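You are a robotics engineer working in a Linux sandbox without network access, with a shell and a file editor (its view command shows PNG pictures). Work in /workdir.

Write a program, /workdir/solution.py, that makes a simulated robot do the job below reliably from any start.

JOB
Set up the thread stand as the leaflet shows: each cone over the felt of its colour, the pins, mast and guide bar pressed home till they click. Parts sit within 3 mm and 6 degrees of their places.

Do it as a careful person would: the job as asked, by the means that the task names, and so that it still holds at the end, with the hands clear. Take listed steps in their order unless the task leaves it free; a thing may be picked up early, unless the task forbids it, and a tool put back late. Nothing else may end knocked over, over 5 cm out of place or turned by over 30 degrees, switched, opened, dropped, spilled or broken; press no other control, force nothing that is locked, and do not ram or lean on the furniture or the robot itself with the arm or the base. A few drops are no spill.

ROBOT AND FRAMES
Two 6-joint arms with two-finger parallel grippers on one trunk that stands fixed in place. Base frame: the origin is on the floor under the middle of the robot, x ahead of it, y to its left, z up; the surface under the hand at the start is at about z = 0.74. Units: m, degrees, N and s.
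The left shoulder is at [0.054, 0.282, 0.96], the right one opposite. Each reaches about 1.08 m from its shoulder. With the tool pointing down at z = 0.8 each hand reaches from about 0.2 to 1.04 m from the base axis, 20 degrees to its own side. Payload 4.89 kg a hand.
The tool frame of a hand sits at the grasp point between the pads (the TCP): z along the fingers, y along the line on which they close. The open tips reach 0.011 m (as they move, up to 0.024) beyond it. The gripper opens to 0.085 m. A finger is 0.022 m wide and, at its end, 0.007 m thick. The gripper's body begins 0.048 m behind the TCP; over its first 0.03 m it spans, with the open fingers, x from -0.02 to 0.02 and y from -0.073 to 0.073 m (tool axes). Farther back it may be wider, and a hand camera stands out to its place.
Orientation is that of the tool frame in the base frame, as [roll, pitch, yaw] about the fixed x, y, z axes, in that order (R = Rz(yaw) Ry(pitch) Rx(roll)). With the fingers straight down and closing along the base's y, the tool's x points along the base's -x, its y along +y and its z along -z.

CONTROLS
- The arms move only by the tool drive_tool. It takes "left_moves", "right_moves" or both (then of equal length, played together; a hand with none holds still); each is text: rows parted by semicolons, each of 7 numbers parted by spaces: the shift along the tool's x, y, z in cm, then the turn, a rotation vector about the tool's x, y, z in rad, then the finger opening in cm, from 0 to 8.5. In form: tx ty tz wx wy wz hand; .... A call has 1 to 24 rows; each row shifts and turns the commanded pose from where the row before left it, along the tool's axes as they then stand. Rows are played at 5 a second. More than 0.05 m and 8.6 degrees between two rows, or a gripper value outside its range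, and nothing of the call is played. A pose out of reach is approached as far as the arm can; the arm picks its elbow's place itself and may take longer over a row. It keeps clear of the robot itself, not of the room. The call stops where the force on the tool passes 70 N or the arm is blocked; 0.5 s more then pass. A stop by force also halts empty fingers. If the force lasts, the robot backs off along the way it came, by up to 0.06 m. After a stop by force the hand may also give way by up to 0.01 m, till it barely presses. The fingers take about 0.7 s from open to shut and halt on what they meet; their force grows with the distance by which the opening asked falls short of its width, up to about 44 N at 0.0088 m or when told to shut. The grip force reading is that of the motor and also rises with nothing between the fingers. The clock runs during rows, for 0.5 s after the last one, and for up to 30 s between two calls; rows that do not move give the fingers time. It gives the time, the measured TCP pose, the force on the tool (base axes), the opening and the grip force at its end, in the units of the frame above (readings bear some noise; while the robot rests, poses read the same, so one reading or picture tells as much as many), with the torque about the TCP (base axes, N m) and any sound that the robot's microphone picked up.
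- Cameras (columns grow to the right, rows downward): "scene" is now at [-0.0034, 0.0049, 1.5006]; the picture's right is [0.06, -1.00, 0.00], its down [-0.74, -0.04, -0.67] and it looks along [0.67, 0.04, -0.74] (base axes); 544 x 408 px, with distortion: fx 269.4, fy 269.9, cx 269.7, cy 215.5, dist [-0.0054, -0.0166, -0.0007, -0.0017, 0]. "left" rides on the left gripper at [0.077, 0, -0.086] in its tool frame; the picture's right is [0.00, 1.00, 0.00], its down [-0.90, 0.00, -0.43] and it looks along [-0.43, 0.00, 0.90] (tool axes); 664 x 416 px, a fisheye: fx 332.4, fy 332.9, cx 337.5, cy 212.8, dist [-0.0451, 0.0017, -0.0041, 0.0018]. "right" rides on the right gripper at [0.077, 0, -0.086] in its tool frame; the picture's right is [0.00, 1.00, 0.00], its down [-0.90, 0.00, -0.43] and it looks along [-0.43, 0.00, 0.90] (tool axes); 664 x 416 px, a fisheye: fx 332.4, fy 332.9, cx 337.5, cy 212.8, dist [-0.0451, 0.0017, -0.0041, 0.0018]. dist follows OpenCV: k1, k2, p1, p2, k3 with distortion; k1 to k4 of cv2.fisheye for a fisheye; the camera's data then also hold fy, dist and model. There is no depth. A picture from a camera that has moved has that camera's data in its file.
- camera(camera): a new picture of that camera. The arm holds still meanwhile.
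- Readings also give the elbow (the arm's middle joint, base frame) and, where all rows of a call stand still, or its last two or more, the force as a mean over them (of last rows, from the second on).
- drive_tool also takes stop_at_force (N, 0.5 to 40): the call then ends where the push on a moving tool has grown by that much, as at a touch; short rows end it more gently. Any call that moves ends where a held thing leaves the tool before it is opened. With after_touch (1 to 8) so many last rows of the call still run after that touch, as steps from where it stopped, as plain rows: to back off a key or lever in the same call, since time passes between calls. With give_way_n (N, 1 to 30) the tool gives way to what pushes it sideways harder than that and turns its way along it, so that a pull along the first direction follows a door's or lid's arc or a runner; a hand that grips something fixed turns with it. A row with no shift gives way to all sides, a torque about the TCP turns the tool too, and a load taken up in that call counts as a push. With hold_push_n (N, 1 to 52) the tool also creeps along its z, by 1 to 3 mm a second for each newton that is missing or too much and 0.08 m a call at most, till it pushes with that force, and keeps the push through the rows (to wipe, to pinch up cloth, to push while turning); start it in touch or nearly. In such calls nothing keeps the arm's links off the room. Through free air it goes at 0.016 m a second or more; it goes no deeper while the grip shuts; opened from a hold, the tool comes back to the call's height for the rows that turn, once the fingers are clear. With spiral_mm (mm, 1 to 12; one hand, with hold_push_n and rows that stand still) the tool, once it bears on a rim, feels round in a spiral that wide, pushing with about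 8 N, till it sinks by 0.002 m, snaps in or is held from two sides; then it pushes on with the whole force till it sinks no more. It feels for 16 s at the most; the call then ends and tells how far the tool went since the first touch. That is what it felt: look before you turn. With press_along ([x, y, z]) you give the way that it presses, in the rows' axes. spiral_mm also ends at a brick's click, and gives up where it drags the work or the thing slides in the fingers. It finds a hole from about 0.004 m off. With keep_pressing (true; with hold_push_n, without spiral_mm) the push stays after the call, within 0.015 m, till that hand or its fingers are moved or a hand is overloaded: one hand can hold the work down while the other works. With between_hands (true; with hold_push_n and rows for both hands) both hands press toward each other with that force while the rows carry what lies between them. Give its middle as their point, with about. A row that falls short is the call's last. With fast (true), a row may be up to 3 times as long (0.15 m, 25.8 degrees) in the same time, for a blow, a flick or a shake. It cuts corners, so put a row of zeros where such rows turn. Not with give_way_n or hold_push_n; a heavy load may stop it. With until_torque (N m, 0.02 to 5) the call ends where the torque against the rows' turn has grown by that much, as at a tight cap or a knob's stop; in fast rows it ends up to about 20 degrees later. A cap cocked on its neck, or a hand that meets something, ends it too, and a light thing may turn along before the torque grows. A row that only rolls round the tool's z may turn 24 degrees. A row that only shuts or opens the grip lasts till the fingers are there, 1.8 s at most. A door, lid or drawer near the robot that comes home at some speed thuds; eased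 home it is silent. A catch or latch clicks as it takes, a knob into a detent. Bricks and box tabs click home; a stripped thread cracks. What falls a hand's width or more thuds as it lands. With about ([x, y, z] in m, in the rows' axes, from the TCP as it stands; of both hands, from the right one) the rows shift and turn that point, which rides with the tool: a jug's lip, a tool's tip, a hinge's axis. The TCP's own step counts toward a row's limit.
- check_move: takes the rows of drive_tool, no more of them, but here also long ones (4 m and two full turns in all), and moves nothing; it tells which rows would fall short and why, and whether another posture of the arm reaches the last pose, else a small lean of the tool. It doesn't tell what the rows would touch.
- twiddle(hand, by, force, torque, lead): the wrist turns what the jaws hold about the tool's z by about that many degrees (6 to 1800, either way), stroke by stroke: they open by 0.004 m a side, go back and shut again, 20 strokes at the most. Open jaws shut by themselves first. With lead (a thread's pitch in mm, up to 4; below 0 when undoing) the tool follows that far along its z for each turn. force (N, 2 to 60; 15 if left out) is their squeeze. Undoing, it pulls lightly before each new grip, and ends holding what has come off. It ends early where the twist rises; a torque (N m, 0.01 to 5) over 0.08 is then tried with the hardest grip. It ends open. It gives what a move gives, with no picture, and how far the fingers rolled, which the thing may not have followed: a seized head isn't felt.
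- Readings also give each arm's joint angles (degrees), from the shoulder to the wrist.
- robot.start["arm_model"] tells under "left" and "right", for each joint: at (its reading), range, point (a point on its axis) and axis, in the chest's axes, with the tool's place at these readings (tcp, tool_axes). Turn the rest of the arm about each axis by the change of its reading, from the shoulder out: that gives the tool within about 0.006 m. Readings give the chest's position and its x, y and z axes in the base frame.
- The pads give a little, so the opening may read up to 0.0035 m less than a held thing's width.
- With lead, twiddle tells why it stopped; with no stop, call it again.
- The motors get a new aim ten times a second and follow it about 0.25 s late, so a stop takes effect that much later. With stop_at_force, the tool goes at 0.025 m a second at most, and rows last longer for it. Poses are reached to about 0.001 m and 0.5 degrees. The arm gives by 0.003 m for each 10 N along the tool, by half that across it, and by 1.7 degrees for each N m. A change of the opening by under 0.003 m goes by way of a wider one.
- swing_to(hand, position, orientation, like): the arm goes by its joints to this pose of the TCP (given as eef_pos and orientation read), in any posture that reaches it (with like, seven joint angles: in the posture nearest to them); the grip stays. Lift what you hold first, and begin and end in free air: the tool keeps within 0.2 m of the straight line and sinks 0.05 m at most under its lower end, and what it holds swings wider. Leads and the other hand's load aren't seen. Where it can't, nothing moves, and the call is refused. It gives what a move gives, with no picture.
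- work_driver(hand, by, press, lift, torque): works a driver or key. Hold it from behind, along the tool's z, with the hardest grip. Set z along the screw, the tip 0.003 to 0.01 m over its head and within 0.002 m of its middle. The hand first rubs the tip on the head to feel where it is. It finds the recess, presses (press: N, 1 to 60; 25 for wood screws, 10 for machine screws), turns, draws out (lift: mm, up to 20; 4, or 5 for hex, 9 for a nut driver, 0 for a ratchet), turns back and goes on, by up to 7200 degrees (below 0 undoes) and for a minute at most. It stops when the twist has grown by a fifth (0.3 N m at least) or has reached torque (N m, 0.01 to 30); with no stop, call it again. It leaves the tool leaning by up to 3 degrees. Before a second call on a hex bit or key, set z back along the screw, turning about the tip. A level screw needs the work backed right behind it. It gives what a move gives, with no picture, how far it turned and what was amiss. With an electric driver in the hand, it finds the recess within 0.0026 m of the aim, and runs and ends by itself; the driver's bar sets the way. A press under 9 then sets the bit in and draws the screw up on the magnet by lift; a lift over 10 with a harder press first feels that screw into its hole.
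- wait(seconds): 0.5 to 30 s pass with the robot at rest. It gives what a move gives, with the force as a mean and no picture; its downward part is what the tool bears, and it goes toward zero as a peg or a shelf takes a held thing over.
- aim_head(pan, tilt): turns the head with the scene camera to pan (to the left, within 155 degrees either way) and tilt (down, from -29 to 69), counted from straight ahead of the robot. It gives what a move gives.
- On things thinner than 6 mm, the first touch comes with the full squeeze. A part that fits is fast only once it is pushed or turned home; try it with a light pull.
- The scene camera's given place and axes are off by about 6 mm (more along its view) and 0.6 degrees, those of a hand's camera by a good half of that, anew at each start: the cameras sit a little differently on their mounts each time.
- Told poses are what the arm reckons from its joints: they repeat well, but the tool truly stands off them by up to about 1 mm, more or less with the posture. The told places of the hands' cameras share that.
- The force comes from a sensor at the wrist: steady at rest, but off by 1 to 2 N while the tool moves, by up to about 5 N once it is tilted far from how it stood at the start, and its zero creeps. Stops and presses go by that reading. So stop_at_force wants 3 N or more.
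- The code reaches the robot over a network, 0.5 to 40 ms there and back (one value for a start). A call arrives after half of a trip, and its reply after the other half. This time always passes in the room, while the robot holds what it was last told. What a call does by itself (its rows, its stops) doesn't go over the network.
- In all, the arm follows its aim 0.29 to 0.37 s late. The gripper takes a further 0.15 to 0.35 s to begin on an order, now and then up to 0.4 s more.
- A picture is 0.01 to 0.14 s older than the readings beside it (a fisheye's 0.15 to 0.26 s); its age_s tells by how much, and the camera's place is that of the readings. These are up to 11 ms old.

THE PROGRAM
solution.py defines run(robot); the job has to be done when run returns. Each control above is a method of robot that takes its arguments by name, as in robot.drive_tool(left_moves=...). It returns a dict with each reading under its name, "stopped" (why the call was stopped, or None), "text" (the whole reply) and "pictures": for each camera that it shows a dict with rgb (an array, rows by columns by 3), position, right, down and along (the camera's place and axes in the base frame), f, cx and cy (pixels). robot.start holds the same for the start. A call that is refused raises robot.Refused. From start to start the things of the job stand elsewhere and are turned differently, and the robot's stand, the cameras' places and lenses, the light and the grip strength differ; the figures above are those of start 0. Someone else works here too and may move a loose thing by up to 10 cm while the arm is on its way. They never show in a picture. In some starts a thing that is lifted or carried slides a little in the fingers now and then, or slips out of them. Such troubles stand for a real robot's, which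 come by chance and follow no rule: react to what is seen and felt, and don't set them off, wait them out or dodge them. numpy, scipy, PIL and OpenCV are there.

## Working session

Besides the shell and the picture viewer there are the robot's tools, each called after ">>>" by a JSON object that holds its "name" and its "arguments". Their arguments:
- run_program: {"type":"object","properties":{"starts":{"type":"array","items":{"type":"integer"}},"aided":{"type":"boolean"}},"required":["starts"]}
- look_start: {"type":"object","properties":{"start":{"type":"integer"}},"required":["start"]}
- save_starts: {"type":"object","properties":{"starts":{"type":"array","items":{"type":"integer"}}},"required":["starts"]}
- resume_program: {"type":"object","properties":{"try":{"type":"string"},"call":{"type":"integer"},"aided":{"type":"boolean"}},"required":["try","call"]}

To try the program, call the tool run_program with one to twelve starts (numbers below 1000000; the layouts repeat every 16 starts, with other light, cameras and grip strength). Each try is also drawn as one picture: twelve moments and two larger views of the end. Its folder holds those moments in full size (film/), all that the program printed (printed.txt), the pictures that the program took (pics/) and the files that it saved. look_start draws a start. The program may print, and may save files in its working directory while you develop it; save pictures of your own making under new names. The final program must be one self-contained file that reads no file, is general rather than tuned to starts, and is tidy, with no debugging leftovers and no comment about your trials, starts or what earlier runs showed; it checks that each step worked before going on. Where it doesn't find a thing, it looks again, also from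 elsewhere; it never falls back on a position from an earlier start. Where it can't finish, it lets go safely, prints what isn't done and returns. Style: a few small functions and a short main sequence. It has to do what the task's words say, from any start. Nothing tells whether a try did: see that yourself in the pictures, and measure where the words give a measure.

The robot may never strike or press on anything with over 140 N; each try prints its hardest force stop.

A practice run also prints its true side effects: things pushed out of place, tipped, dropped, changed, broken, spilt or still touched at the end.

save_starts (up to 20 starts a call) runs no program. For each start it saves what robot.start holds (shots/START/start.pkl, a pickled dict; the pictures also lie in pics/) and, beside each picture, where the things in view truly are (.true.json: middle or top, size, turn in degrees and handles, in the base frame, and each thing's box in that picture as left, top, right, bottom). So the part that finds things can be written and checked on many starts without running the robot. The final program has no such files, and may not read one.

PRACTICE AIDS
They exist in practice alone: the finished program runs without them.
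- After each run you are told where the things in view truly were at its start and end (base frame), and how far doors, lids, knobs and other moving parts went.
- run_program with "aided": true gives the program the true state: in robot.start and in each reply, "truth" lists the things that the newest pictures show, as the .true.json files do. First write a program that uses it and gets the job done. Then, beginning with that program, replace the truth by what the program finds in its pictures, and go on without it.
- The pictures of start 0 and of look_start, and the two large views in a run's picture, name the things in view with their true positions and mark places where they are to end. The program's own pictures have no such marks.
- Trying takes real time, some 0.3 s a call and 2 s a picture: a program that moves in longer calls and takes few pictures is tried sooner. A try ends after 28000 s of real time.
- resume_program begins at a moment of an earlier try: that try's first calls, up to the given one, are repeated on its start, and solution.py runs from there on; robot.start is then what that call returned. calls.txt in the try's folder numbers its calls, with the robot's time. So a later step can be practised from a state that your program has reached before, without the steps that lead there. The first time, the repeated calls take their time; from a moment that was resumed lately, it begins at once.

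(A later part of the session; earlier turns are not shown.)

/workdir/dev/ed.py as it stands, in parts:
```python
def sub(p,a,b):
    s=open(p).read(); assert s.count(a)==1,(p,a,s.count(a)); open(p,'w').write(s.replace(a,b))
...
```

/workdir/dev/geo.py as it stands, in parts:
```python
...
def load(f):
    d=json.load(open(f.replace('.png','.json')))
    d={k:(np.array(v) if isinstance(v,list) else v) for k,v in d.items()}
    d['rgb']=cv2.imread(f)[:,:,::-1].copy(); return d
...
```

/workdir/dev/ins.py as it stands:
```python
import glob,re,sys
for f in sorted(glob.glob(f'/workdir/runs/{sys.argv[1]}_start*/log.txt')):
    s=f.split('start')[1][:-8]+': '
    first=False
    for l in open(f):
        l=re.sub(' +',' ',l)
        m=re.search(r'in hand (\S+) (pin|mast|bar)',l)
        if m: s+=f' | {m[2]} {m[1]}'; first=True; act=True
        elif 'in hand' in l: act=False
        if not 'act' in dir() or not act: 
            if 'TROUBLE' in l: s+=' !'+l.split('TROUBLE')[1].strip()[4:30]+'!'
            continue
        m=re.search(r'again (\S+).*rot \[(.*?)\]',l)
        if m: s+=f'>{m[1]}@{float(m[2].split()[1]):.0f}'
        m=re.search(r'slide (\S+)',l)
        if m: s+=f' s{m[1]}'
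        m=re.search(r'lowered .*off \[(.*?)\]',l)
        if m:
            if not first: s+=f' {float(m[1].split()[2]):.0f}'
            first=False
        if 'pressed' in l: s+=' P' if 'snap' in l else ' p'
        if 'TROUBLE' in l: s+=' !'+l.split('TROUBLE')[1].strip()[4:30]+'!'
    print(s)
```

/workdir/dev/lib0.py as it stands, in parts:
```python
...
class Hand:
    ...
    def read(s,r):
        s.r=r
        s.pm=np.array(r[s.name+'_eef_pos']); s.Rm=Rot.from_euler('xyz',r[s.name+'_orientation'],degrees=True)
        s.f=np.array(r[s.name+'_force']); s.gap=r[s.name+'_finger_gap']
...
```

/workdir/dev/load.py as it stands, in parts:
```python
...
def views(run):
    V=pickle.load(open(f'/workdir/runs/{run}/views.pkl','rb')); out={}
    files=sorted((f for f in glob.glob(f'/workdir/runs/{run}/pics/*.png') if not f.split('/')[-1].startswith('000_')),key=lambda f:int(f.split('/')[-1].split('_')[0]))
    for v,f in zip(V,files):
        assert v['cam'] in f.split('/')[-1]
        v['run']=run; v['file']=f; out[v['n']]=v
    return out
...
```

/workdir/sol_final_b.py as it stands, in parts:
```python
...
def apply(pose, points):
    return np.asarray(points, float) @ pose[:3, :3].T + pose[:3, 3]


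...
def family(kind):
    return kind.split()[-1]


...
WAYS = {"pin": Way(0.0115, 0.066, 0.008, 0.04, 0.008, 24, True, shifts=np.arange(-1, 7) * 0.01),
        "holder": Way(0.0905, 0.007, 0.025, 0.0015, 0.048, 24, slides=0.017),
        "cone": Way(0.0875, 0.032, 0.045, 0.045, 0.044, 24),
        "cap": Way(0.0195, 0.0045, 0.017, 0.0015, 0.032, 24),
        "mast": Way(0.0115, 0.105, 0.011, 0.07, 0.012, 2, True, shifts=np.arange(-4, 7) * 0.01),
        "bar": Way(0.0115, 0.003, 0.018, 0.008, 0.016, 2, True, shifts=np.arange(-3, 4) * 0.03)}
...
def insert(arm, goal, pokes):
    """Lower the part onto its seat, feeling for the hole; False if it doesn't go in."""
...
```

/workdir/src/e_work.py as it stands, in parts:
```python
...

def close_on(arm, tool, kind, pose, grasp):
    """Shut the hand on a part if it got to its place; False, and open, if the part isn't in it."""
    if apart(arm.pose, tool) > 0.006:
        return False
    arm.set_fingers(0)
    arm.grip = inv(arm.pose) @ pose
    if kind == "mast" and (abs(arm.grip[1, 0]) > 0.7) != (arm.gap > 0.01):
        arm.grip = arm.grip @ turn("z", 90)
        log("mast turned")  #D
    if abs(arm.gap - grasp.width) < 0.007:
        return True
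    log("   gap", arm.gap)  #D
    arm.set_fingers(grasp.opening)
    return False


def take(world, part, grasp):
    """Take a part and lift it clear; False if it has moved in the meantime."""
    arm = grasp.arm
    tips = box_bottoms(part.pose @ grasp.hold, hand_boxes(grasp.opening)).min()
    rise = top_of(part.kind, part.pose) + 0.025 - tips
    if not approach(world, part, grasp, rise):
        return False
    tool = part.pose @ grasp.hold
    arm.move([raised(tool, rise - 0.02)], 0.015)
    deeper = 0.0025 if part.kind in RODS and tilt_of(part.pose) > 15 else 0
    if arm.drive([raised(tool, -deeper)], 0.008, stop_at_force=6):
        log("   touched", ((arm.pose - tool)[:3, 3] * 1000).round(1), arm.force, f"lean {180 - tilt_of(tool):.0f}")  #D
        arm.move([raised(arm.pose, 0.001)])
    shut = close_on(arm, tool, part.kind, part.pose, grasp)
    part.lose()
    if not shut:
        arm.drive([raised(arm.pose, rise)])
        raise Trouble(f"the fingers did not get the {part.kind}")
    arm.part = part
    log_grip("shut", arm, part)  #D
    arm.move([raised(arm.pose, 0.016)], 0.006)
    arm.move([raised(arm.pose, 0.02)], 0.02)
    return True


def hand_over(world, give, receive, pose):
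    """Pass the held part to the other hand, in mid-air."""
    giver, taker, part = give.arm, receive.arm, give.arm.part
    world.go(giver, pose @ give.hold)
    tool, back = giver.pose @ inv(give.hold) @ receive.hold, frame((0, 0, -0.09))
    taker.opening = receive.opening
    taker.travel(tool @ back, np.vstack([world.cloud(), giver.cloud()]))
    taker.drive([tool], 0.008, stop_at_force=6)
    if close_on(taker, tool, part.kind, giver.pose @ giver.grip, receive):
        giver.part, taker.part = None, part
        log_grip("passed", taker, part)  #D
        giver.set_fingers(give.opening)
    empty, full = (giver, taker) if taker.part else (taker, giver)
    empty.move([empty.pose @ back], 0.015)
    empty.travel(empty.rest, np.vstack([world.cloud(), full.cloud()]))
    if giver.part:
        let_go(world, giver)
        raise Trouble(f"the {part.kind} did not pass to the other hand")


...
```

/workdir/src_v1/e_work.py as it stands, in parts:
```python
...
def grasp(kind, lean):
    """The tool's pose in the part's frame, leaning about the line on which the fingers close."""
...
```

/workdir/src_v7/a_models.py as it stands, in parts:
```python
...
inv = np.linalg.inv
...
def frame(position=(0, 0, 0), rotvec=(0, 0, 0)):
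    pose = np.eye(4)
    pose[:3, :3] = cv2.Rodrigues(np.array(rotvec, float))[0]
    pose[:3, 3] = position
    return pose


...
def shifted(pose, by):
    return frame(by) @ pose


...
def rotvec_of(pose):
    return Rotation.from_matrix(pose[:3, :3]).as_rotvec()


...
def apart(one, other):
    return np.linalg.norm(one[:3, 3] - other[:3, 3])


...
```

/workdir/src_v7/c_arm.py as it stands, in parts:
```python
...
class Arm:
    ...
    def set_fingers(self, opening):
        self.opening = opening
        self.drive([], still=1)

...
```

```bash
cd /workdir && grep -n "def log_grip" -A14 src/z_debug.py | cut -c1-230; grep -h -E "shut|passed|in hand|again" runs/018_start81/log.txt | cut -c1-170 | head -14
```

```text
32:def log_grip(tag,arm,part,pose=None,goal=None):
33-    now=arm.pose@arm.grip; s=f'gap {arm.gap} F {arm.force}'
34-    if pose is not None:
35-        d=inv(arm.pose)@pose@inv(arm.grip); s+=f' shift {(arm.pose[:3,:3].T@(pose-now)[:3,3]*1000).round(1)} rot {np.degrees(rotvec_of(d)).round(1)}'
36-        o,e=nearest_truth(part.kind,pose)
37-        if o: s+=f" err(tool) {(arm.pose[:3,:3].T@e).round(1)} prior err {(arm.pose[:3,:3].T@nearest_truth(part.kind,now)[1]).round(1)} tilt {o['tilt']} vs {tilt_of(pose):.1f}"
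38-    if goal is not None: s+=f' off {((now-goal)[:3,3]*1000).round(1)}'
39-    log(tag,part.kind,s,arm.heard)
40-def log_drive(arm,reply,options):
41-    if reply.get('heard') or (reply['stopped'] and not options) or 'spiral_mm' in options:
42-        log('  drive',arm.name,arm.pose[:3,3].round(3),'gap',arm.gap,'heard',reply.get('heard'),'|',(reply['stopped'] or '')[:150],reply.get(f'the {arm.name} tool went since the first touch',''))
43-def log_view(arm,reply,view):
44-    DBG['views'].append(dict(n=DBG['calls'],cam=arm.name if arm else 'scene',truth=DBG['truth'],lens={k:v for k,v in view.lens.items() if k!='rgb'},cam_pose=view.pose,
45-        pose=arm and arm.pose,gap=arm and arm.gap,kind=arm and arm.part and arm.part.kind,fallen=DBG.get('fallen'),grip=arm and arm.grip))
46-    pickle.dump(DBG['views'],open('views.pkl','wb'))
[40 91s] shut pin gap 0.0079 F [0.2 0.  0.4] 
[45 98s] in hand 0.88 pin gap 0.0076 F [0.3 0.3 0.8] shift [0.5 1.5 0.1] rot [-0.   0.2  0. ] err(tool) [-0.5  0.5  0.3] prior err [-0.9 -1.   0.2] tilt 0 vs 0.2 
[60 123s] shut pin gap 0.0079 F [0.7 0.3 0.6] snap
[65 130s] in hand 0.85 pin gap 0.0079 F [0.4 0.2 0.4] shift [0.7 0.8 0. ] rot [-0.   0.3  0. ] err(tool) [-0.8  0.8 -0.1] prior err [-1.2  0.  -0.1] tilt 0 vs 0.1 snap
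[80 156s] shut pin gap 0.0079 F [0.1 0.5 0.5] snap
[109 256s] shut pin gap 0.0076 F [-0.3  0.5  0.8] snap
[130 317s] shut pin gap 0.0076 F [0.3 0.1 0. ] 
[136 334s] passed pin gap 0.0076 F [-0.6 -1.   1.7] snap
[142 348s] in hand 0.92 pin gap 0.0076 F [-0.4  0.8  0.6] shift [1.4 2.3 0. ] rot [-0.1  0.5  0. ] err(tool) [-1.1 -0.2  0.3] prior err [-2.1 -2.4  0.3] tilt 1 vs 1.3 sna
[181 423s] shut holder gap 0.0252 F [-0.2  0.   0.9] snap
[186 431s] in hand 0.92 holder gap 0.0252 F [-0.1  1.   0.2] shift [1.7 1.1 0.2] rot [0. 0. 0.] err(tool) [-0.1 -0.1  0.3] prior err [-1.8 -1.3  0.2] tilt 0 vs 0.3 snap
[198 451s] shut holder gap 0.0268 F [0.  0.4 0.5] 
[203 458s] in hand 0.88 holder gap 0.0268 F [-0.2  0.8  0.3] shift [1.4 1.6 0.1] rot [ 0.  0. -0.] err(tool) [-0.4  0.8  0.5] prior err [-1.8 -0.8  0.5] tilt 0 vs 0.1 
[215 478s] shut holder gap 0.0271 F [-0.2  0.9  1.2] 
```

```bash
cd /workdir && cat > dev/t21.py <<'EOF'
import sys, glob, pickle, numpy as np, collections
sys.path.insert(0,'/workdir')
from sol_final_b import *
import re
rows=collections.defaultdict(list)
for run in sys.argv[1:]:
  for d in sorted(glob.glob(f'runs/{run}_start*')):
    try: V=pickle.load(open(d+'/views.pkl','rb')); L=open(d+'/log.txt').read()
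    except Exception as e: continue
    passed=[int(m) for m in re.findall(r'\[(\d+) \d+s\] passed',L)]
    prev=None
    for v in V:
        if v['cam']!='scene' and v['kind'] and prev is None:
            g=v['grip']; k=family(v['kind'])
            mid=apply(g,(0,0,WAYS[k].tips))
            tag=k+(' passed' if any(0<v['n']-p<9 for p in passed) else '')
            rows[tag].append((g[1,3]*1000,mid[1]*1000,np.degrees(np.arcsin(g[1,2]))))
        prev=v['kind'] if v['cam']!='scene' else None
for k,r in sorted(rows.items()):
    r=np.array(r); print(k,len(r),'foot y: mean %.1f sd %.1f max %.1f'%(r[:,0].mean(),r[:,0].std(),abs(r[:,0]).max()),'| at pads sd %.1f max %.1f'%(r[:,1].std(),abs(r[:,1]).max()),'| tilt mean %.2f sd %.2f max %.2f'%(r[:,2].mean(),r[:,2].std(),abs(r[:,2]).max()))
EOF
ls runs | cut -c1-3 | uniq | tr '\n' ' '; python3 dev/t21.py 018 017; echo; python3 dev/t21.py 008 009 010 011 012 014 015 016
```

```text
002 003 004 005 006 007 008 009 010 011 012 013 014 015 016 017 018 019 020 bar 19 foot y: mean 0.0 sd 0.4 max 1.0 | at pads sd 0.4 max 1.0 | tilt mean 0.06 sd 0.17 max 0.50
bar passed 1 foot y: mean 0.5 sd 0.0 max 0.5 | at pads sd 0.0 max 0.5 | tilt mean -0.15 sd 0.00 max 0.15
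cap 36 foot y: mean -0.0 sd 0.3 max 0.8 | at pads sd 0.3 max 0.7 | tilt mean 0.03 sd 0.21 max 0.50
cone 36 foot y: mean 0.0 sd 0.4 max 1.2 | at pads sd 0.3 max 1.0 | tilt mean -0.04 sd 0.21 max 0.40
holder 36 foot y: mean -0.0 sd 0.4 max 1.0 | at pads sd 0.4 max 1.0 | tilt mean -0.00 sd 0.18 max 0.30
mast 20 foot y: mean -0.0 sd 0.7 max 1.5 | at pads sd 0.6 max 1.0 | tilt mean 0.00 sd 0.20 max 0.40
pin 59 foot y: mean -0.2 sd 0.5 max 1.5 | at pads sd 0.3 max 1.2 | tilt mean 0.05 sd 0.23 max 0.50
pin passed 1 foot y: mean -1.3 sd 0.0 max 1.3 | at pads sd 0.0 max 2.0 | tilt mean -0.60 sd 0.00 max 0.60

bar 24 foot y: mean -0.0 sd 0.4 max 0.9 | at pads sd 0.4 max 0.9 | tilt mean 0.05 sd 0.20 max 0.40
bar passed 5 foot y: mean 0.1 sd 0.5 max 0.7 | at pads sd 0.5 max 0.7 | tilt mean 0.03 sd 0.21 max 0.43
cap 118 foot y: mean -0.0 sd 0.4 max 1.2 | at pads sd 0.4 max 1.2 | tilt mean 0.03 sd 0.20 max 0.50
cone 119 foot y: mean -0.0 sd 0.4 max 0.9 | at pads sd 0.4 max 0.9 | tilt mean -0.01 sd 0.16 max 0.41
holder 120 foot y: mean -0.0 sd 0.4 max 1.2 | at pads sd 0.4 max 1.1 | tilt mean -0.01 sd 0.18 max 0.50
mast 63 foot y: mean -0.2 sd 0.6 max 1.5 | at pads sd 0.4 max 0.9 | tilt mean 0.03 sd 0.21 max 0.40
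mast passed 6 foot y: mean 0.5 sd 1.7 max 2.8 | at pads sd 2.4 max 3.1 | tilt mean 0.03 sd 0.42 max 0.75
pin 139 foot y: mean -0.0 sd 0.5 max 2.3 | at pads sd 0.4 max 1.7 | tilt mean -0.01 sd 0.21 max 0.50
pin passed 16 foot y: mean -0.1 sd 1.6 max 2.3 | at pads sd 2.0 max 2.9 | tilt mean -0.06 sd 0.45 max 0.70
```

```bash
cd /workdir && python3 - <<'EOF'
exec(open('dev/ed.py').read())
sub(E,'''def close_on(arm, tool, kind, pose, grasp):
    """Shut the hand on a part if it got to its place; False, and open, if the part isn't in it."""
    if apart(arm.pose, tool) > 0.006:
        return False
    arm.set_fingers(0)
    arm.grip = inv(arm.pose) @ pose
''','''def close_on(arm, tool, kind, grasp):
    """Shut the hand on a part if it got to its place; False, and open, if the part isn't in it.

    The pads centre the part and lay it along them, so only the rest of the hand's miss counts.
    """
    if apart(arm.pose, tool) > 0.006:
        return False
    arm.set_fingers(0)
    miss = inv(arm.pose) @ tool
    arm.grip = frame(miss[:3, 3] * (1, 0, 1), rotvec_of(miss) * (0, 1, 0)) @ inv(grasp.hold)
''')
sub(E,'close_on(arm, tool, part.kind, part.pose, grasp)','close_on(arm, tool, part.kind, grasp)')
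sub(E,'''    tool, back = giver.pose @ inv(give.hold) @ receive.hold, frame((0, 0, -0.09))
''','''    held = shifted(inv(give.hold), (giver.grip - inv(give.hold))[:3, 3])
    tool, back = giver.pose @ held @ receive.hold, frame((0, 0, -0.09))
''')
sub(E,'close_on(taker, tool, part.kind, giver.pose @ giver.grip, receive)','close_on(taker, tool, part.kind, receive)')
EOF
cat src/z_exp.py | cut -c1-200
```

```text
EXPERIMENT=dict(drops=0,kinds=None)
_ga=Logged.__getattr__
def _getattr(s,n):
    f=_ga(s,n)
    def g(**k):
        w=DBG.get('world'); arm=w and w.busy_arm()
        if n=='drive_tool' and DBG.get('due') and arm and len(k)==1 and list(k.values())[0].count(';')>=6:
            key=list(k)[0]; rows=k[key].split(';'); DBG['due']=False
            i=int(DBG['rng'].integers(1,len(rows))); rows=(rows+['0 0 0 0 0 0 0']*3)[:i+3][:24]
            rows=rows[:i]+[r.rsplit(' ',1)[0]+f' {arm.gap*100+1.5:.2f}' for r in rows[i:]]
            f(**{key:';'.join(rows)}); rep=dict(f(**{key:'0 0 0 0 0 0 0'})); rep['stopped']='test drop'
            log('DROP',arm.part.kind,'row',i,'of',k[key].count(';')+1); return rep
        return f(**k)
    return g
Logged.__getattr__=_getattr
def tip_bar(world,seat):
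    arm=world.busy_arm() or fetch(world,'bar',seat)
    if not arm: return False
    others=cKDTree(world.cloud()[:,:2]); spots=np.array([(x,y*arm.side) for x in np.arange(.6,.8,.04) for y in np.arange(0,.36,.04)])
    spot=spots[np.argmax(others.query(spots)[0])]
    for z in np.arange(0.1,0.3,0.01):
        tool=frame((*spot,TABLE+z))@turn('z',arm.bearing(spot))@turn('y',-DBG['rng'].choice([70,88]))@turn('z',90)@FINGERS_DOWN
        if strain(arm,tool,0.03,0.06,world.cloud())<5: break
    world.go(arm,tool); arm.forget(); arm.set_fingers(0.06); arm.move([arm.pose@frame((0,0,-0.06))]); arm.move([raised(arm.pose,0.1)]); log('DROP bar'); return True
def drop_test(world):
    rng=DBG['rng']; DBG['world']=world
    w=np.array([1.]*12+[2.5,2.5])
    if EXPERIMENT['kinds']: w=np.array([float(family(k) in EXPERIMENT['kinds']) for k,_ in SEATS])
    due=set(rng.choice(14,EXPERIMENT['drops'],replace=False,p=w/w.sum())); bad=[]
    if EXPERIMENT['kinds']==('pin','mast','bar'): due={int(rng.integers(3)),12,13}
    for i,(kind,seat) in enumerate(SEATS):
        if any(np.linalg.norm((seat-b)[:2,3])<0.01 for b in bad): continue
        if EXPERIMENT.get('quick') and i not in due: continue
        if EXPERIMENT.get('quick') and i==13:
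            log('=====',kind,i); persist(3,tip_bar,world,seat); due.discard(13)
        DBG['due']=i in due; t=DBG['clock']; ok=False; lost=0
        if i in due: log('=====',kind,i)
        for n in range(10):
            try: ok=fit(world,kind,seat)
            except Trouble as trouble:
                log('TROUBLE',trouble); lost+='nowhere' in str(trouble)
            if ok or lost or DBG['clock']-t>600: break
        if i in due or n or not ok or i==13:
            log('RESULT',kind,i,'dropped' if i in due else 'plain',ok,n+1,f"{DBG['clock']-t:.0f}s"); print(kind,'ok' if ok else 'FAILED')
        if not ok:
            bad.append(seat); persist(2,finish,world)
            for p in world.parts:
                if p.kind==kind and not p.known: p.home=True
    persist(2,finish,world); log_all(world.overview())
_run=run
def run(robot):
    if EXPERIMENT['drops']:
        DBG['rng']=np.random.default_rng(int(robot.start['pictures']['scene']['rgb'].sum())+EXPERIMENT.get('seed',0)); DBG['experiment']=drop_test
    _run(robot)
```

```bash
cd /workdir && sed -i "1s/.*/EXPERIMENT=dict(drops=3,kinds=('pin','mast','bar'),quick=True)/" src/z_exp.py && python3 dev/build.py && python3 -c "import solution"
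```

```text
1772 lines
```

>>> {"name": "run_program", "arguments": {"starts": [120,121,122,123,124,125,126,127], "aided": true}}

```text
start 120: the program ran to its end; ended at 646 s after 268 calls; force stops 0; side effects: none; picture: runs/021_start120/film.png
truly, at the start (base frame, m): thread stand base middle [0.747, 0.078, 0.749], turned -89.0 degrees; black cone holder middle [0.517, 0.284, 0.757], turned -2.0 degrees; yellow thread cone middle [0.712, -0.124, 0.774], turned -99.0 degrees; blue spool cap middle [0.806, -0.217, 0.747], turned -65.0 degrees; black cone holder middle [0.815, 0.427, 0.757], turned 178.0 degrees; green thread cone middle [0.904, 0.198, 0.774], turned 108.0 degrees; blue spool cap middle [0.534, -0.003, 0.747], turned 93.0 degrees; black cone holder middle [0.589, 0.27, 0.757], turned -114.0 degrees; red thread cone middle [0.547, 0.105, 0.774], turned -26.0 degrees; blue spool cap middle [0.647, -0.009, 0.747], turned -90.0 degrees; spool pin middle [0.73, 0.351, 0.804], turned -106.0 degrees; spool pin middle [0.783, 0.336, 0.804], turned -106.0 degrees; spool pin middle [0.836, 0.32, 0.804], turned -106.0 degrees; flat mast middle [0.898, 0.302, 0.832], turned -106.0 degrees; orange guide bar middle [0.892, 0.044, 0.748], turned 91.0 degrees; wooden pin block middle [0.816, 0.326, 0.752], turned -106.0 degrees
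truly, at the end (base frame, m): thread stand base middle [0.747, 0.078, 0.749], turned -89.0 degrees; black cone holder middle [0.517, 0.284, 0.757], turned -2.0 degrees; yellow thread cone middle [0.712, -0.124, 0.774], turned -99.0 degrees; blue spool cap middle [0.806, -0.217, 0.747], turned -65.0 degrees; black cone holder middle [0.815, 0.427, 0.757], turned 178.0 degrees; green thread cone middle [0.904, 0.198, 0.774], turned 108.0 degrees; blue spool cap middle [0.534, -0.003, 0.747], turned 93.0 degrees; black cone holder middle [0.589, 0.27, 0.757], turned -114.0 degrees; red thread cone middle [0.547, 0.105, 0.774], turned -26.0 degrees; blue spool cap middle [0.647, -0.009, 0.747], turned -90.0 degrees; spool pin middle [0.732, 0.166, 0.799], turned -44.0 degrees; spool pin middle [0.783, 0.336, 0.804], turned -106.0 degrees; spool pin middle [0.836, 0.32, 0.804], turned -106.0 degrees; flat mast middle [0.785, 0.079, 0.827], turned 91.0 degrees; orange guide bar middle [0.785, 0.079, 0.904], turned 91.0 degrees
pin ok
mast ok
bar ok

start 121: the program ran to its end; ended at 658 s after 255 calls; force stops 0; side effects: none; picture: runs/021_start121/film.png
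truly, at the start (base frame, m): thread stand base middle [0.674, -0.135, 0.749], turned 175.0 degrees; black cone holder middle [0.667, 0.101, 0.757], turned -93.0 degrees; yellow thread cone middle [0.854, -0.451, 0.774], turned -126.0 degrees; blue spool cap middle [0.587, -0.287, 0.747], turned 23.0 degrees; black cone holder middle [0.897, 0.31, 0.757], turned 138.0 degrees; green thread cone middle [0.694, -0.259, 0.774], turned 7.0 degrees; blue spool cap middle [0.964, -0.205, 0.747], turned -13.0 degrees; black cone holder middle [0.774, 0.279, 0.757], turned 158.0 degrees; red thread cone middle [0.807, -0.355, 0.774], turned 53.0 degrees; blue spool cap middle [0.709, -0.383, 0.747], turned 19.0 degrees; spool pin middle [0.756, 0.162, 0.804], turned -120.0 degrees; spool pin middle [0.804, 0.134, 0.804], turned -120.0 degrees; spool pin middle [0.851, 0.107, 0.804], turned -120.0 degrees; flat mast middle [0.908, 0.074, 0.832], turned -120.0 degrees; orange guide bar middle [0.878, -0.123, 0.748], turned -92.0 degrees; wooden pin block middle [0.834, 0.117, 0.752], turned -120.0 degrees
truly, at the end (base frame, m): thread stand base middle [0.674, -0.135, 0.749], turned 175.0 degrees; black cone holder middle [0.667, 0.101, 0.757], turned -93.0 degrees; yellow thread cone middle [0.854, -0.451, 0.774], turned -126.0 degrees; blue spool cap middle [0.587, -0.287, 0.747], turned 23.0 degrees; black cone holder middle [0.897, 0.31, 0.757], turned 138.0 degrees; green thread cone middle [0.694, -0.259, 0.774], turned 7.0 degrees; blue spool cap middle [0.964, -0.205, 0.747], turned -13.0 degrees; black cone holder middle [0.774, 0.279, 0.757], turned 158.0 degrees; red thread cone middle [0.807, -0.355, 0.774], turned 53.0 degrees; blue spool cap middle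 [0.709, -0.383, 0.747], turned 19.0 degrees; spool pin middle [0.675, -0.121, 0.798], turned 159.0 degrees; spool pin middle [0.804, 0.135, 0.804], turned -120.0 degrees; spool pin middle [0.851, 0.107, 0.804], turned -120.0 degrees; flat mast middle [0.671, -0.173, 0.827], turned -5.0 degrees; orange guide bar middle [0.671, -0.173, 0.904], turned -5.0 degrees
pin ok
mast ok
bar ok

start 122: the program ran to its end; ended at 932 s after 403 calls; force stops 0; side effects: none; picture: runs/021_start122/film.png
truly, at the start (base frame, m): thread stand base middle [0.654, 0.058, 0.749], turned -84.0 degrees; black cone holder middle [0.446, 0.177, 0.757], turned -104.0 degrees; yellow thread cone middle [0.867, 0.19, 0.774], turned 69.0 degrees; blue spool cap middle [0.678, -0.184, 0.747], turned 100.0 degrees; black cone holder middle [0.601, 0.369, 0.757], turned -170.0 degrees; green thread cone middle [0.54, -0.199, 0.774], turned 35.0 degrees; blue spool cap middle [0.796, -0.297, 0.747], turned 36.0 degrees; black cone holder middle [0.884, 0.375, 0.757], turned -177.0 degrees; red thread cone middle [0.848, -0.121, 0.774], turned 60.0 degrees; blue spool cap middle [0.494, -0.043, 0.747], turned -43.0 degrees; spool pin middle [0.609, 0.277, 0.804], turned -90.0 degrees; spool pin middle [0.664, 0.277, 0.804], turned -90.0 degrees; spool pin middle [0.719, 0.277, 0.804], turned -90.0 degrees; flat mast middle [0.784, 0.278, 0.832], turned -90.0 degrees; orange guide bar middle [0.825, 0.049, 0.748], turned 48.0 degrees; wooden pin block middle [0.699, 0.277, 0.752], turned -90.0 degrees
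truly, at the end (base frame, m): thread stand base middle [0.654, 0.058, 0.749], turned -84.0 degrees; black cone holder middle [0.446, 0.177, 0.757], turned -104.0 degrees; yellow thread cone middle [0.867, 0.19, 0.774], turned 69.0 degrees; blue spool cap middle [0.678, -0.184, 0.747], turned 100.0 degrees; black cone holder middle [0.601, 0.369, 0.757], turned -170.0 degrees; green thread cone middle [0.54, -0.199, 0.774], turned 35.0 degrees; blue spool cap middle [0.796, -0.297, 0.747], turned 36.0 degrees; black cone holder middle [0.884, 0.375, 0.757], turned -177.0 degrees; red thread cone middle [0.848, -0.121, 0.774], turned 60.0 degrees; blue spool cap middle [0.494, -0.043, 0.747], turned -43.0 degrees; spool pin middle [0.369, -0.411, 0.748], turned -81.0 degrees; spool pin middle [0.664, 0.277, 0.804], turned -90.0 degrees; spool pin middle [0.719, 0.277, 0.804], turned -90.0 degrees; flat mast middle [0.692, 0.062, 0.827], turned 96.0 degrees; orange guide bar middle [0.692, 0.062, 0.904], turned 96.0 degrees
pin FAILED
mast ok
bar ok

start 123: the program ran to its end; ended at 630 s after 255 calls; force stops 0; side effects: none; picture: runs/021_start123/film.png
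truly, at the start (base frame, m): thread stand base middle [0.72, -0.05, 0.749], turned -90.0 degrees; black cone holder middle [0.557, -0.038, 0.757], turned 28.0 degrees; yellow thread cone middle [0.862, -0.301, 0.774], turned 178.0 degrees; blue spool cap middle [0.831, -0.161, 0.747], turned -69.0 degrees; black cone holder middle [0.617, 0.315, 0.757], turned 101.0 degrees; green thread cone middle [0.629, -0.45, 0.774], turned -102.0 degrees; blue spool cap middle [0.557, -0.249, 0.747], turned -150.0 degrees; black cone holder middle [0.856, -0.042, 0.757], turned 174.0 degrees; red thread cone middle [0.577, -0.149, 0.774], turned -119.0 degrees; blue spool cap middle [0.924, -0.321, 0.747], turned 5.0 degrees; spool pin middle [0.679, 0.163, 0.804], turned -83.0 degrees; spool pin middle [0.734, 0.17, 0.804], turned -83.0 degrees; spool pin middle [0.789, 0.177, 0.804], turned -83.0 degrees; flat mast middle [0.853, 0.185, 0.832], turned -83.0 degrees; orange guide bar middle [0.929, -0.077, 0.748], turned 87.0 degrees; wooden pin block middle [0.769, 0.175, 0.752], turned -83.0 degrees
truly, at the end (base frame, m): thread stand base middle [0.72, -0.05, 0.749], turned -90.0 degrees; black cone holder middle [0.557, -0.038, 0.757], turned 28.0 degrees; yellow thread cone middle [0.862, -0.301, 0.774], turned 178.0 degrees; blue spool cap middle [0.831, -0.161, 0.747], turned -69.0 degrees; black cone holder middle [0.617, 0.315, 0.757], turned 101.0 degrees; green thread cone middle [0.629, -0.45, 0.774], turned -102.0 degrees; blue spool cap middle [0.557, -0.249, 0.747], turned -150.0 degrees; black cone holder middle [0.856, -0.042, 0.757], turned 174.0 degrees; red thread cone middle [0.577, -0.149, 0.774], turned -119.0 degrees; blue spool cap middle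 [0.924, -0.321, 0.747], turned 5.0 degrees; spool pin middle [0.707, -0.05, 0.799], turned 75.0 degrees; spool pin middle [0.734, 0.17, 0.804], turned -83.0 degrees; spool pin middle [0.789, 0.177, 0.804], turned -83.0 degrees; flat mast middle [0.758, -0.05, 0.827], turned -89.0 degrees; orange guide bar middle [0.758, -0.05, 0.904], turned 90.0 degrees
pin ok
mast ok
bar ok

start 124: the program ran to its end; ended at 508 s after 205 calls; force stops 0; side effects: none; picture: runs/021_start124/film.png
truly, at the start (base frame, m): thread stand base middle [0.733, 0.09, 0.749], turned 180.0 degrees; black cone holder middle [1.025, 0.325, 0.757], turned -103.0 degrees; yellow thread cone middle [0.637, -0.342, 0.774], turned 179.0 degrees; blue spool cap middle [0.798, -0.25, 0.747], turned -126.0 degrees; black cone holder middle [0.641, 0.278, 0.757], turned 33.0 degrees; green thread cone middle [0.763, -0.363, 0.774], turned 64.0 degrees; blue spool cap middle [0.771, -0.189, 0.747], turned 24.0 degrees; black cone holder middle [0.931, 0.037, 0.757], turned 174.0 degrees; red thread cone middle [0.927, -0.048, 0.774], turned 37.0 degrees; blue spool cap middle [0.88, -0.214, 0.747], turned -174.0 degrees; spool pin middle [0.751, 0.199, 0.804], turned -90.0 degrees; spool pin middle [0.806, 0.198, 0.804], turned -90.0 degrees; spool pin middle [0.861, 0.198, 0.804], turned -90.0 degrees; flat mast middle [0.926, 0.198, 0.832], turned -90.0 degrees; orange guide bar middle [0.727, -0.064, 0.748], turned 165.0 degrees; wooden pin block middle [0.841, 0.198, 0.752], turned -90.0 degrees
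truly, at the end (base frame, m): thread stand base middle [0.733, 0.09, 0.749], turned 180.0 degrees; black cone holder middle [1.025, 0.325, 0.757], turned -103.0 degrees; yellow thread cone middle [0.637, -0.342, 0.774], turned 179.0 degrees; blue spool cap middle [0.798, -0.25, 0.747], turned -126.0 degrees; black cone holder middle [0.641, 0.278, 0.757], turned 33.0 degrees; green thread cone middle [0.763, -0.363, 0.774], turned 64.0 degrees; blue spool cap middle [0.771, -0.189, 0.747], turned 24.0 degrees; black cone holder middle [0.931, 0.037, 0.757], turned 174.0 degrees; red thread cone middle [0.927, -0.048, 0.774], turned 37.0 degrees; blue spool cap middle [0.88, -0.214, 0.747], turned -174.0 degrees; spool pin middle [0.821, 0.104, 0.799], turned -180.0 degrees; spool pin middle [0.806, 0.198, 0.804], turned -90.0 degrees; spool pin middle [0.85, 0.209, 0.806], turned -90.0 degrees; flat mast middle [0.733, 0.052, 0.827], turned 179.0 degrees; orange guide bar middle [0.733, 0.052, 0.904], turned 180.0 degrees
pin ok
mast ok
bar ok

start 125: the program ran to its end; ended at 819 s after 303 calls; force stops 0; side effects: none; picture: runs/021_start125/film.png
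truly, at the start (base frame, m): thread stand base middle [0.635, 0.031, 0.749], turned -95.0 degrees; black cone holder middle [0.502, 0.365, 0.757], turned 81.0 degrees; yellow thread cone middle [0.569, -0.203, 0.774], turned 177.0 degrees; blue spool cap middle [0.655, -0.199, 0.747], turned 53.0 degrees; black cone holder middle [0.582, 0.317, 0.757], turned -43.0 degrees; green thread cone middle [0.485, -0.071, 0.774], turned 86.0 degrees; blue spool cap middle [0.796, -0.254, 0.747], turned -105.0 degrees; black cone holder middle [0.829, 0.185, 0.757], turned 78.0 degrees; red thread cone middle [0.482, 0.095, 0.774], turned 61.0 degrees; blue spool cap middle [0.842, -0.189, 0.747], turned 42.0 degrees; spool pin middle [0.539, 0.24, 0.804], turned -96.0 degrees; spool pin middle [0.594, 0.234, 0.804], turned -96.0 degrees; spool pin middle [0.648, 0.228, 0.804], turned -96.0 degrees; flat mast middle [0.713, 0.221, 0.832], turned -96.0 degrees; orange guide bar middle [0.754, -0.047, 0.748], turned 81.0 degrees; wooden pin block middle [0.628, 0.23, 0.752], turned -96.0 degrees
truly, at the end (base frame, m): thread stand base middle [0.635, 0.031, 0.749], turned -95.0 degrees; black cone holder middle [0.502, 0.365, 0.757], turned 81.0 degrees; yellow thread cone middle [0.569, -0.203, 0.774], turned 177.0 degrees; blue spool cap middle [0.655, -0.199, 0.747], turned 53.0 degrees; black cone holder middle [0.582, 0.317, 0.757], turned -43.0 degrees; green thread cone middle [0.485, -0.071, 0.774], turned 86.0 degrees; blue spool cap middle [0.796, -0.254, 0.747], turned -105.0 degrees; black cone holder middle [0.829, 0.185, 0.757], turned 78.0 degrees; red thread cone middle [0.482, 0.095, 0.774], turned 61.0 degrees; blue spool cap middle [0.842, -0.189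, 0.747], turned 42.0 degrees; spool pin middle [0.621, 0.032, 0.799], turned -139.0 degrees; spool pin middle [0.594, 0.234, 0.804], turned -96.0 degrees; spool pin middle [0.648, 0.228, 0.804], turned -96.0 degrees; flat mast middle [0.672, 0.028, 0.827], turned 85.0 degrees; orange guide bar middle [0.672, 0.028, 0.904], turned 86.0 degrees; wooden pin block middle [0.628, 0.23, 0.752], turned -96.0 degrees
pin ok
mast ok
bar ok

start 126: the program ran to its end; ended at 643 s after 317 calls; force stops 0; side effects: none; picture: runs/021_start126/film.png
truly, at the start (base frame, m): thread stand base middle [0.754, -0.003, 0.749], turned -89.0 degrees; black cone holder middle [0.631, -0.002, 0.757], turned 149.0 degrees; yellow thread cone middle [0.596, -0.23, 0.774], turned 159.0 degrees; blue spool cap middle [0.759, -0.4, 0.747], turned -152.0 degrees; black cone holder middle [0.579, 0.349, 0.757], turned -102.0 degrees; green thread cone middle [0.893, -0.141, 0.774], turned -110.0 degrees; blue spool cap middle [0.909, -0.25, 0.747], turned -178.0 degrees; black cone holder middle [0.487, 0.228, 0.757], turned 99.0 degrees; red thread cone middle [0.748, -0.29, 0.774], turned 167.0 degrees; blue spool cap middle [0.625, -0.157, 0.747], turned -114.0 degrees; spool pin middle [0.684, 0.252, 0.804], turned -95.0 degrees; spool pin middle [0.739, 0.247, 0.804], turned -95.0 degrees; spool pin middle [0.794, 0.242, 0.804], turned -95.0 degrees; flat mast middle [0.859, 0.236, 0.832], turned -95.0 degrees; orange guide bar middle [0.873, 0.025, 0.748], turned 76.0 degrees; wooden pin block middle [0.774, 0.244, 0.752], turned -95.0 degrees
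truly, at the end (base frame, m): thread stand base middle [0.754, -0.003, 0.749], turned -89.0 degrees; black cone holder middle [0.634, -0.004, 0.757], turned 149.0 degrees; yellow thread cone middle [0.596, -0.23, 0.774], turned 159.0 degrees; blue spool cap middle [0.759, -0.4, 0.747], turned -152.0 degrees; black cone holder middle [0.579, 0.349, 0.757], turned -102.0 degrees; green thread cone middle [0.893, -0.141, 0.774], turned -110.0 degrees; blue spool cap middle [0.909, -0.25, 0.747], turned -178.0 degrees; black cone holder middle [0.487, 0.228, 0.757], turned 99.0 degrees; red thread cone middle [0.748, -0.29, 0.774], turned 167.0 degrees; blue spool cap middle [0.625, -0.157, 0.747], turned -114.0 degrees; spool pin middle [0.74, -0.003, 0.799], turned -43.0 degrees; spool pin middle [0.739, 0.247, 0.804], turned -95.0 degrees; spool pin middle [0.794, 0.242, 0.804], turned -95.0 degrees; flat mast middle [0.792, -0.002, 0.827], turned 91.0 degrees; orange guide bar middle [0.792, -0.002, 0.904], turned 92.0 degrees
pin ok
mast ok
bar ok

start 127: the program ran to its end; ended at 915 s after 302 calls; force stops 0; side effects: ts pin1 is still touched; ts mast is still touched; picture: runs/021_start127/film.png
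truly, at the start (base frame, m): thread stand base middle [0.491, 0.145, 0.749], turned -23.0 degrees; black cone holder middle [0.846, 0.183, 0.757], turned -117.0 degrees; yellow thread cone middle [0.811, 0.038, 0.774], turned -128.0 degrees; blue spool cap middle [0.823, -0.15, 0.747], turned -36.0 degrees; black cone holder middle [0.826, 0.319, 0.757], turned 39.0 degrees; green thread cone middle [0.622, -0.321, 0.774], turned -172.0 degrees; blue spool cap middle [0.61, -0.002, 0.747], turned -156.0 degrees; black cone holder middle [0.768, 0.498, 0.757], turned 26.0 degrees; red thread cone middle [0.679, -0.128, 0.774], turned 108.0 degrees; blue spool cap middle [0.562, -0.145, 0.747], turned -135.0 degrees; spool pin middle [0.556, 0.326, 0.804], turned -89.0 degrees; spool pin middle [0.611, 0.327, 0.804], turned -89.0 degrees; spool pin middle [0.666, 0.328, 0.804], turned -89.0 degrees; flat mast middle [0.731, 0.33, 0.832], turned -89.0 degrees; orange guide bar middle [0.711, 0.103, 0.748], turned -75.0 degrees; wooden pin block middle [0.646, 0.328, 0.752], turned -89.0 degrees
truly, at the end (base frame, m): thread stand base middle [0.491, 0.145, 0.749], turned -23.0 degrees; black cone holder middle [0.846, 0.183, 0.757], turned -117.0 degrees; yellow thread cone middle [0.811, 0.038, 0.774], turned -128.0 degrees; blue spool cap middle [0.823, -0.15, 0.747], turned -36.0 degrees; black cone holder middle [0.826, 0.319, 0.757], turned 39.0 degrees; green thread cone middle [0.622, -0.321, 0.774], turned -172.0 degrees; blue spool cap middle [0.61, -0.002, 0.747], turned -156.0 degrees; black cone holder middle [0.768, 0.498, 0.757], turned 26.0 degrees; red thread cone middle [0.679, -0.128, 0.774], turned 108.0 degrees; blue spool cap middle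 [0.562, -0.145, 0.747], turned -135.0 degrees; spool pin middle [0.485, 0.132, 0.798], turned 172.0 degrees; spool pin middle [0.55, 0.03, 1.04], turned -39.0 degrees; spool pin middle [0.67, 0.329, 0.804], turned -84.0 degrees; flat mast middle [0.538, -0.003, 1.041], turned -151.0 degrees; orange guide bar middle [0.711, 0.103, 0.748], turned -75.0 degrees; wooden pin block middle [0.651, 0.329, 0.752], turned -90.0 degrees
pin ok
mast FAILED
there is no room for the mast
there is no room for the mast
there is no room for the mast
there is no room for the mast
```

```bash
cd /workdir && head -1 src/z_exp.py && python3 dev/ins.py 021 | cut -c1-330; echo; grep -n -E "DROP|TROUBLE|RESULT|pass |turnover|plan |shut|passed|touched|gap [0-9.]+$" runs/021_start122/log.txt | cut -c1-170 | head -24
```

```text
EXPERIMENT=dict(drops=3,kinds=('pin','mast','bar'),quick=True)
120:  !pin slipped out of the fin! !pin slipped out of the fin! | pin 0.69>0.77@1 s6.1 | pin 0.77>0.85@-1 s0.0 8 P !mast slipped out of the fi! | mast 0.91 s1.9 | mast 0.93 s0.1 11 11 12 1 P | bar 0.85 s1.7 | bar 0.90 s0.6 1 P
121:  !pin slipped out of the fin! !pin slipped out of the fin! | pin 0.67>0.75@-0 s-0.9 7 P !mast slipped out of the fi! | mast 0.98 s0.5 1 P | bar 0.88 s0.1 8 P
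122:  !pin slipped out of the fin! !pin slipped out of the fin! !pin is nowhere to be seen! ! drop! | mast 0.11>0.28@-5 s21.3 | mast 0.47>0.55@-0 s0.0 12 12 12 12 12 12 12 | mast 0.46>0.54@-0 s-0.1 12 12 12 12 12 12 12 12 12 12 12 12 12 12 12 12 12 12 12 | mast 0.51>0.59@0 s0.6 12 11 12 11 11 12 12 11 11 12 12 11 12 12 12 12 12 
123:  !pin slipped out of the fin! | pin 0.70>0.78@-1 s-0.3 7 P !mast slipped out of the fi! | mast 0.92 s-0.4 -0 P | bar 0.86 s0.7 1 P
124:  !pin slipped out of the fin! | pin 0.83 s0.9 8 P !mast slipped out of the fi! | mast 0.99 s1.1 -0 P | bar 0.86 s0.3 1 P
125:  !pin slipped out of the fin! | pin 0.75>0.83@-0 s-0.1 8 P !mast slipped out of the fi! | mast 0.77>0.85@-1 s0.2 1 P !fingers did not get the ba! | bar 0.84 s0.8 11 12 1 P
126:  !pin slipped out of the fin! | pin 0.94 s0.9 8 P ! drop! | mast 0.28>0.44@3 s23.0 | mast 0.44>0.52@-0 s0.2 11 11 12 11 11 11 12 | mast 0.42>0.50@-0 s-0.1 11 11 11 11 11 12 11 12 12 11 11 11 11 12 12 11 11 11 11 | mast 0.49>0.57@0 s0.1 11 11 11 11 12 11 11 12 11 12 11 12 11 12 11 11 11 11 11 !mast did not go in! | mast 0.91
127:  !pin slipped out of the fin! !pin slipped out of the fin! | pin 0.82 s-0.2 8 P !mast slipped out of the fi! !fingers did not get the ma! !fingers did not get the ma! !fingers did not get the ma! !fingers did not get the ma! !fingers did not get the ma! !e is no room for the mast! !e is no room for the mast! !e is no room f

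48:[34 85s] plan pin: left cost 0.2 lean 0 roll -2
51:[40 103s] shut pin gap 0.0081 F [0.1 0.5 0.1] 
53:[44 108s] DROP pin row 2 of 8
55:[44 108s] TROUBLE the pin slipped out of the fingers
136:[65 181s] turnover pin: right cost 1.5 tilt 95->95 leans 0 1 rolls -44 -1 [ 0.6427 -0.3     0.77  ]
139:[71 207s] shut pin gap 0.0077 F [-0.7 -0.3  0.2] 
142:[74 214s] TROUBLE the pin slipped out of the fingers
312:[175 485s] TROUBLE the pin is nowhere to be seen
313:[175 485s] RESULT pin 0 dropped False 3 400s
316:[176 497s] plan mast: left cost 0.2 lean 0 roll -1
319:[182 508s] shut mast gap 0.0164 F [0.4 0.2 0. ] 
321:[186 515s] DROP mast row 9 of 10
323:[186 515s] TROUBLE test drop
394:[304 686s] TROUBLE the mast did not go in
409:[313 701s] pass mast: right gives, cost 3.0 (0.6 1.5) at [-0.     0.021  0.07 ] lean 0 / 0 meet 45 rolls -75 -13 cross -0.0
412:[318 729s] shut mast gap 0.0139 F [0.  0.4 0.3] thud
415:[324 744s] passed mast gap 0.0084 F [-1.   2.4 -1.1] 
427:[339 773s] RESULT mast 12 dropped True 3 276s
429:[339 773s] plan bar: right cost 1.8 lean 0 roll -27
433:[347 790s] shut bar gap 0.018 F [0.  0.  0.2] thud
436:[353 800s] DROP bar
464:[375 859s] pass bar: right gives, cost 12.0 (3.7 4.8) at [-0.048  0.    -0.011] lean 40 / 16 meet 62 rolls -75 -103 cross 1.0
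466:[379 880s] shut bar gap 0.0139 F [0.2 0.5 0.3] thudthud
469:[385 896s] passed bar gap 0.018 F [-5.2  3.7 -1.5] snap
```

```bash
cd /workdir && awk '/===== mast/{f=1} f' runs/021_start127/log.txt | cut -c1-190 | head -48
```

```text
[119 297s] ===== mast 12
[119 297s] plan mast: left cost 0.7 lean 0 roll 3
[119 297s] travel left [0.737 0.331 0.961] cost 0.39 top 0.961
[122 302s] measured mast 0.48 [0.7345 0.3307 0.752 ] -88.8 err [3.5 0.7 0.5] yaw 0.2 tilt 0
[125 308s] shut mast gap 0.0159 F [0.6 0.  0.8] snap
[127 310s] travel left [0.506 0.181 0.909] cost 0.47 top 0.949
[129 313s] DROP mast row 2 of 13
[129 313s]   drive left [0.658 0.282 0.949] gap 0.0 heard None | test drop 
[129 313s] TROUBLE the mast slipped out of the fingers
[129 313s] travel left [0.658 0.282 0.91 ] cost 0.04 top 0.949
[132 320s] travel left [0.658 0.282 0.91 ] cost 0.00 top 0.910
[135 326s] travel left [0.658 0.282 0.89 ] cost 0.02 top 0.910
[138 331s]    guess 0.15 tilt 88 [0.6385 0.3187 0.7675] [ 0.72 -0.7   0.04] share 0.26 merit 0.53
[138 331s]    guess 0.14 tilt 86 [0.6398 0.3196 0.7734] [ 0.75 -0.66  0.07] share 0.21 merit 0.51
[138 331s]    guess 0.13 tilt 83 [0.663  0.2934 0.7773] [ 0.67 -0.73  0.12] share 0.17 merit -0.04
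[138 331s]    guess 0.13 tilt 87 [0.6652 0.2956 0.7703] [ 0.72 -0.7   0.05] share 0.19 merit -0.34
[138 331s]    guess 0.12 tilt 86 [0.6685 0.2736 0.7721] [ 0.53 -0.84  0.06] share 0.09 merit -0.21
[138 331s]    guess 0.12 tilt 88 [0.6625 0.2924 0.7735] [ 0.67 -0.74  0.03] share 0.17 merit 0.16
[138 331s]    guess 0.1 tilt 86 [0.639  0.318  0.7762] [ 0.71 -0.7   0.06] share 0.28 merit 0.42
[138 331s]    guess 0.1 tilt 88 [0.6423 0.3177 0.7748] [-0.74  0.68  0.03] share 0.21 merit 0.38
[138 331s] study tilt 88 mast 0.53 [0.5809 0.3748 0.7643] 45.8 err [ 25.5 -24.3  -1.5] yaw 0.8 tilt 94
[138 331s] collar [0. 0.]
[138 331s] collar [0.  0.  0.1]
[138 331s]    guess 0.13 tilt 1 [0.7367 0.3352 0.8321] [0.02 0.   1.  ] share 0.31 merit 0.26
[138 331s]    guess 0.1 tilt 90 [0.718  0.2656 0.7733] [ 0.87 -0.49 -0.  ] share 0.06 merit 0.38
[138 331s]    guess 0.1 tilt 90 [0.7248 0.3012 0.7629] [1.   0.07 0.  ] share 0.06 merit 0.16
[138 331s]    guess 0.09 tilt 89 [0.6736 0.3001 0.7557] [-0.89 -0.46  0.02] share 0.07 merit -0.62
[138 331s]    guess 0.09 tilt 94 [0.714  0.2614 0.7686] [ 0.83 -0.56 -0.07] share 0.07 merit 0.41
[138 331s]    guess 0.09 tilt 92 [0.7219 0.2771 0.769 ] [ 0.95 -0.31 -0.03] share 0.04 merit 0.18
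[138 331s]    guess 0.09 tilt 85 [0.7256 0.2991 0.7664] [1.   0.02 0.09] share 0.06 merit 0.14
[138 331s]    guess 0.08 tilt 94 [0.7118 0.2576 0.7679] [ 0.8  -0.6  -0.06] share 0.08 merit 0.43
[138 331s] study tilt 94 mast 0.43 [0.6478 0.3062 0.7729] -104.2 err [ 98.8 -85.4  -1.1] yaw 30.8 tilt 94
[138 331s] collar [6.  6.7 6.7]
[138 331s] collar [0. 0. 0.]
[138 331s]    guess 0.26 tilt 86 [0.6659 0.3261 0.7582] [-1.   -0.07  0.07] share 0.13 merit -0.47
[138 331s]    guess 0.2 tilt 86 [0.6665 0.3222 0.7621] [-0.99 -0.07  0.07] share 0.11 merit -0.56
[138 331s]    guess 0.2 tilt 86 [0.6667 0.3242 0.7611] [-0.99 -0.16  0.07] share 0.10 merit -0.59
[138 331s]    guess 0.19 tilt 90 [0.6666 0.3197 0.754 ] [-0.99 -0.16 -0.01] share 0.10 merit -0.54
[138 331s]    guess 0.16 tilt 89 [0.7135 0.3532 0.7665] [0.59 0.8  0.01] share 0.07 merit -0.13
[138 331s]    guess 0.15 tilt 86 [0.6659 0.3273 0.7576] [-1.   -0.05  0.06] share 0.13 merit -0.49
[138 331s]    guess 0.15 tilt 88 [0.6664 0.3183 0.757 ] [-0.98 -0.21  0.04] share 0.09 merit -0.58
[138 331s]    guess 0.14 tilt 87 [0.6665 0.323  0.761 ] [-1.   -0.06  0.05] share 0.10 merit -0.56
[138 331s] study tilt 91 mast 0.00 [0.6857 0.4102 0.7472] 0.0 err [ 72.7 -13.3 -22.7] yaw -45.0 tilt 94
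[138 331s] collar [0. 0. 0.]
[138 331s] collar [0. 0. 0.]
[138 331s]    guess 0.39 tilt 95 [0.6144 0.3448 0.7699] [-0.72  0.69 -0.09] share 0.39 merit 1.12
[138 331s]    guess 0.38 tilt 90 [0.6132 0.3446 0.7706] [-0.73  0.68  0.01] share 0.37 merit 0.88
[138 331s]    guess 0.38 tilt 85 [0.6147 0.3448 0.7703] [ 0.71 -0.69  0.09] share 0.37 merit 1.03
```

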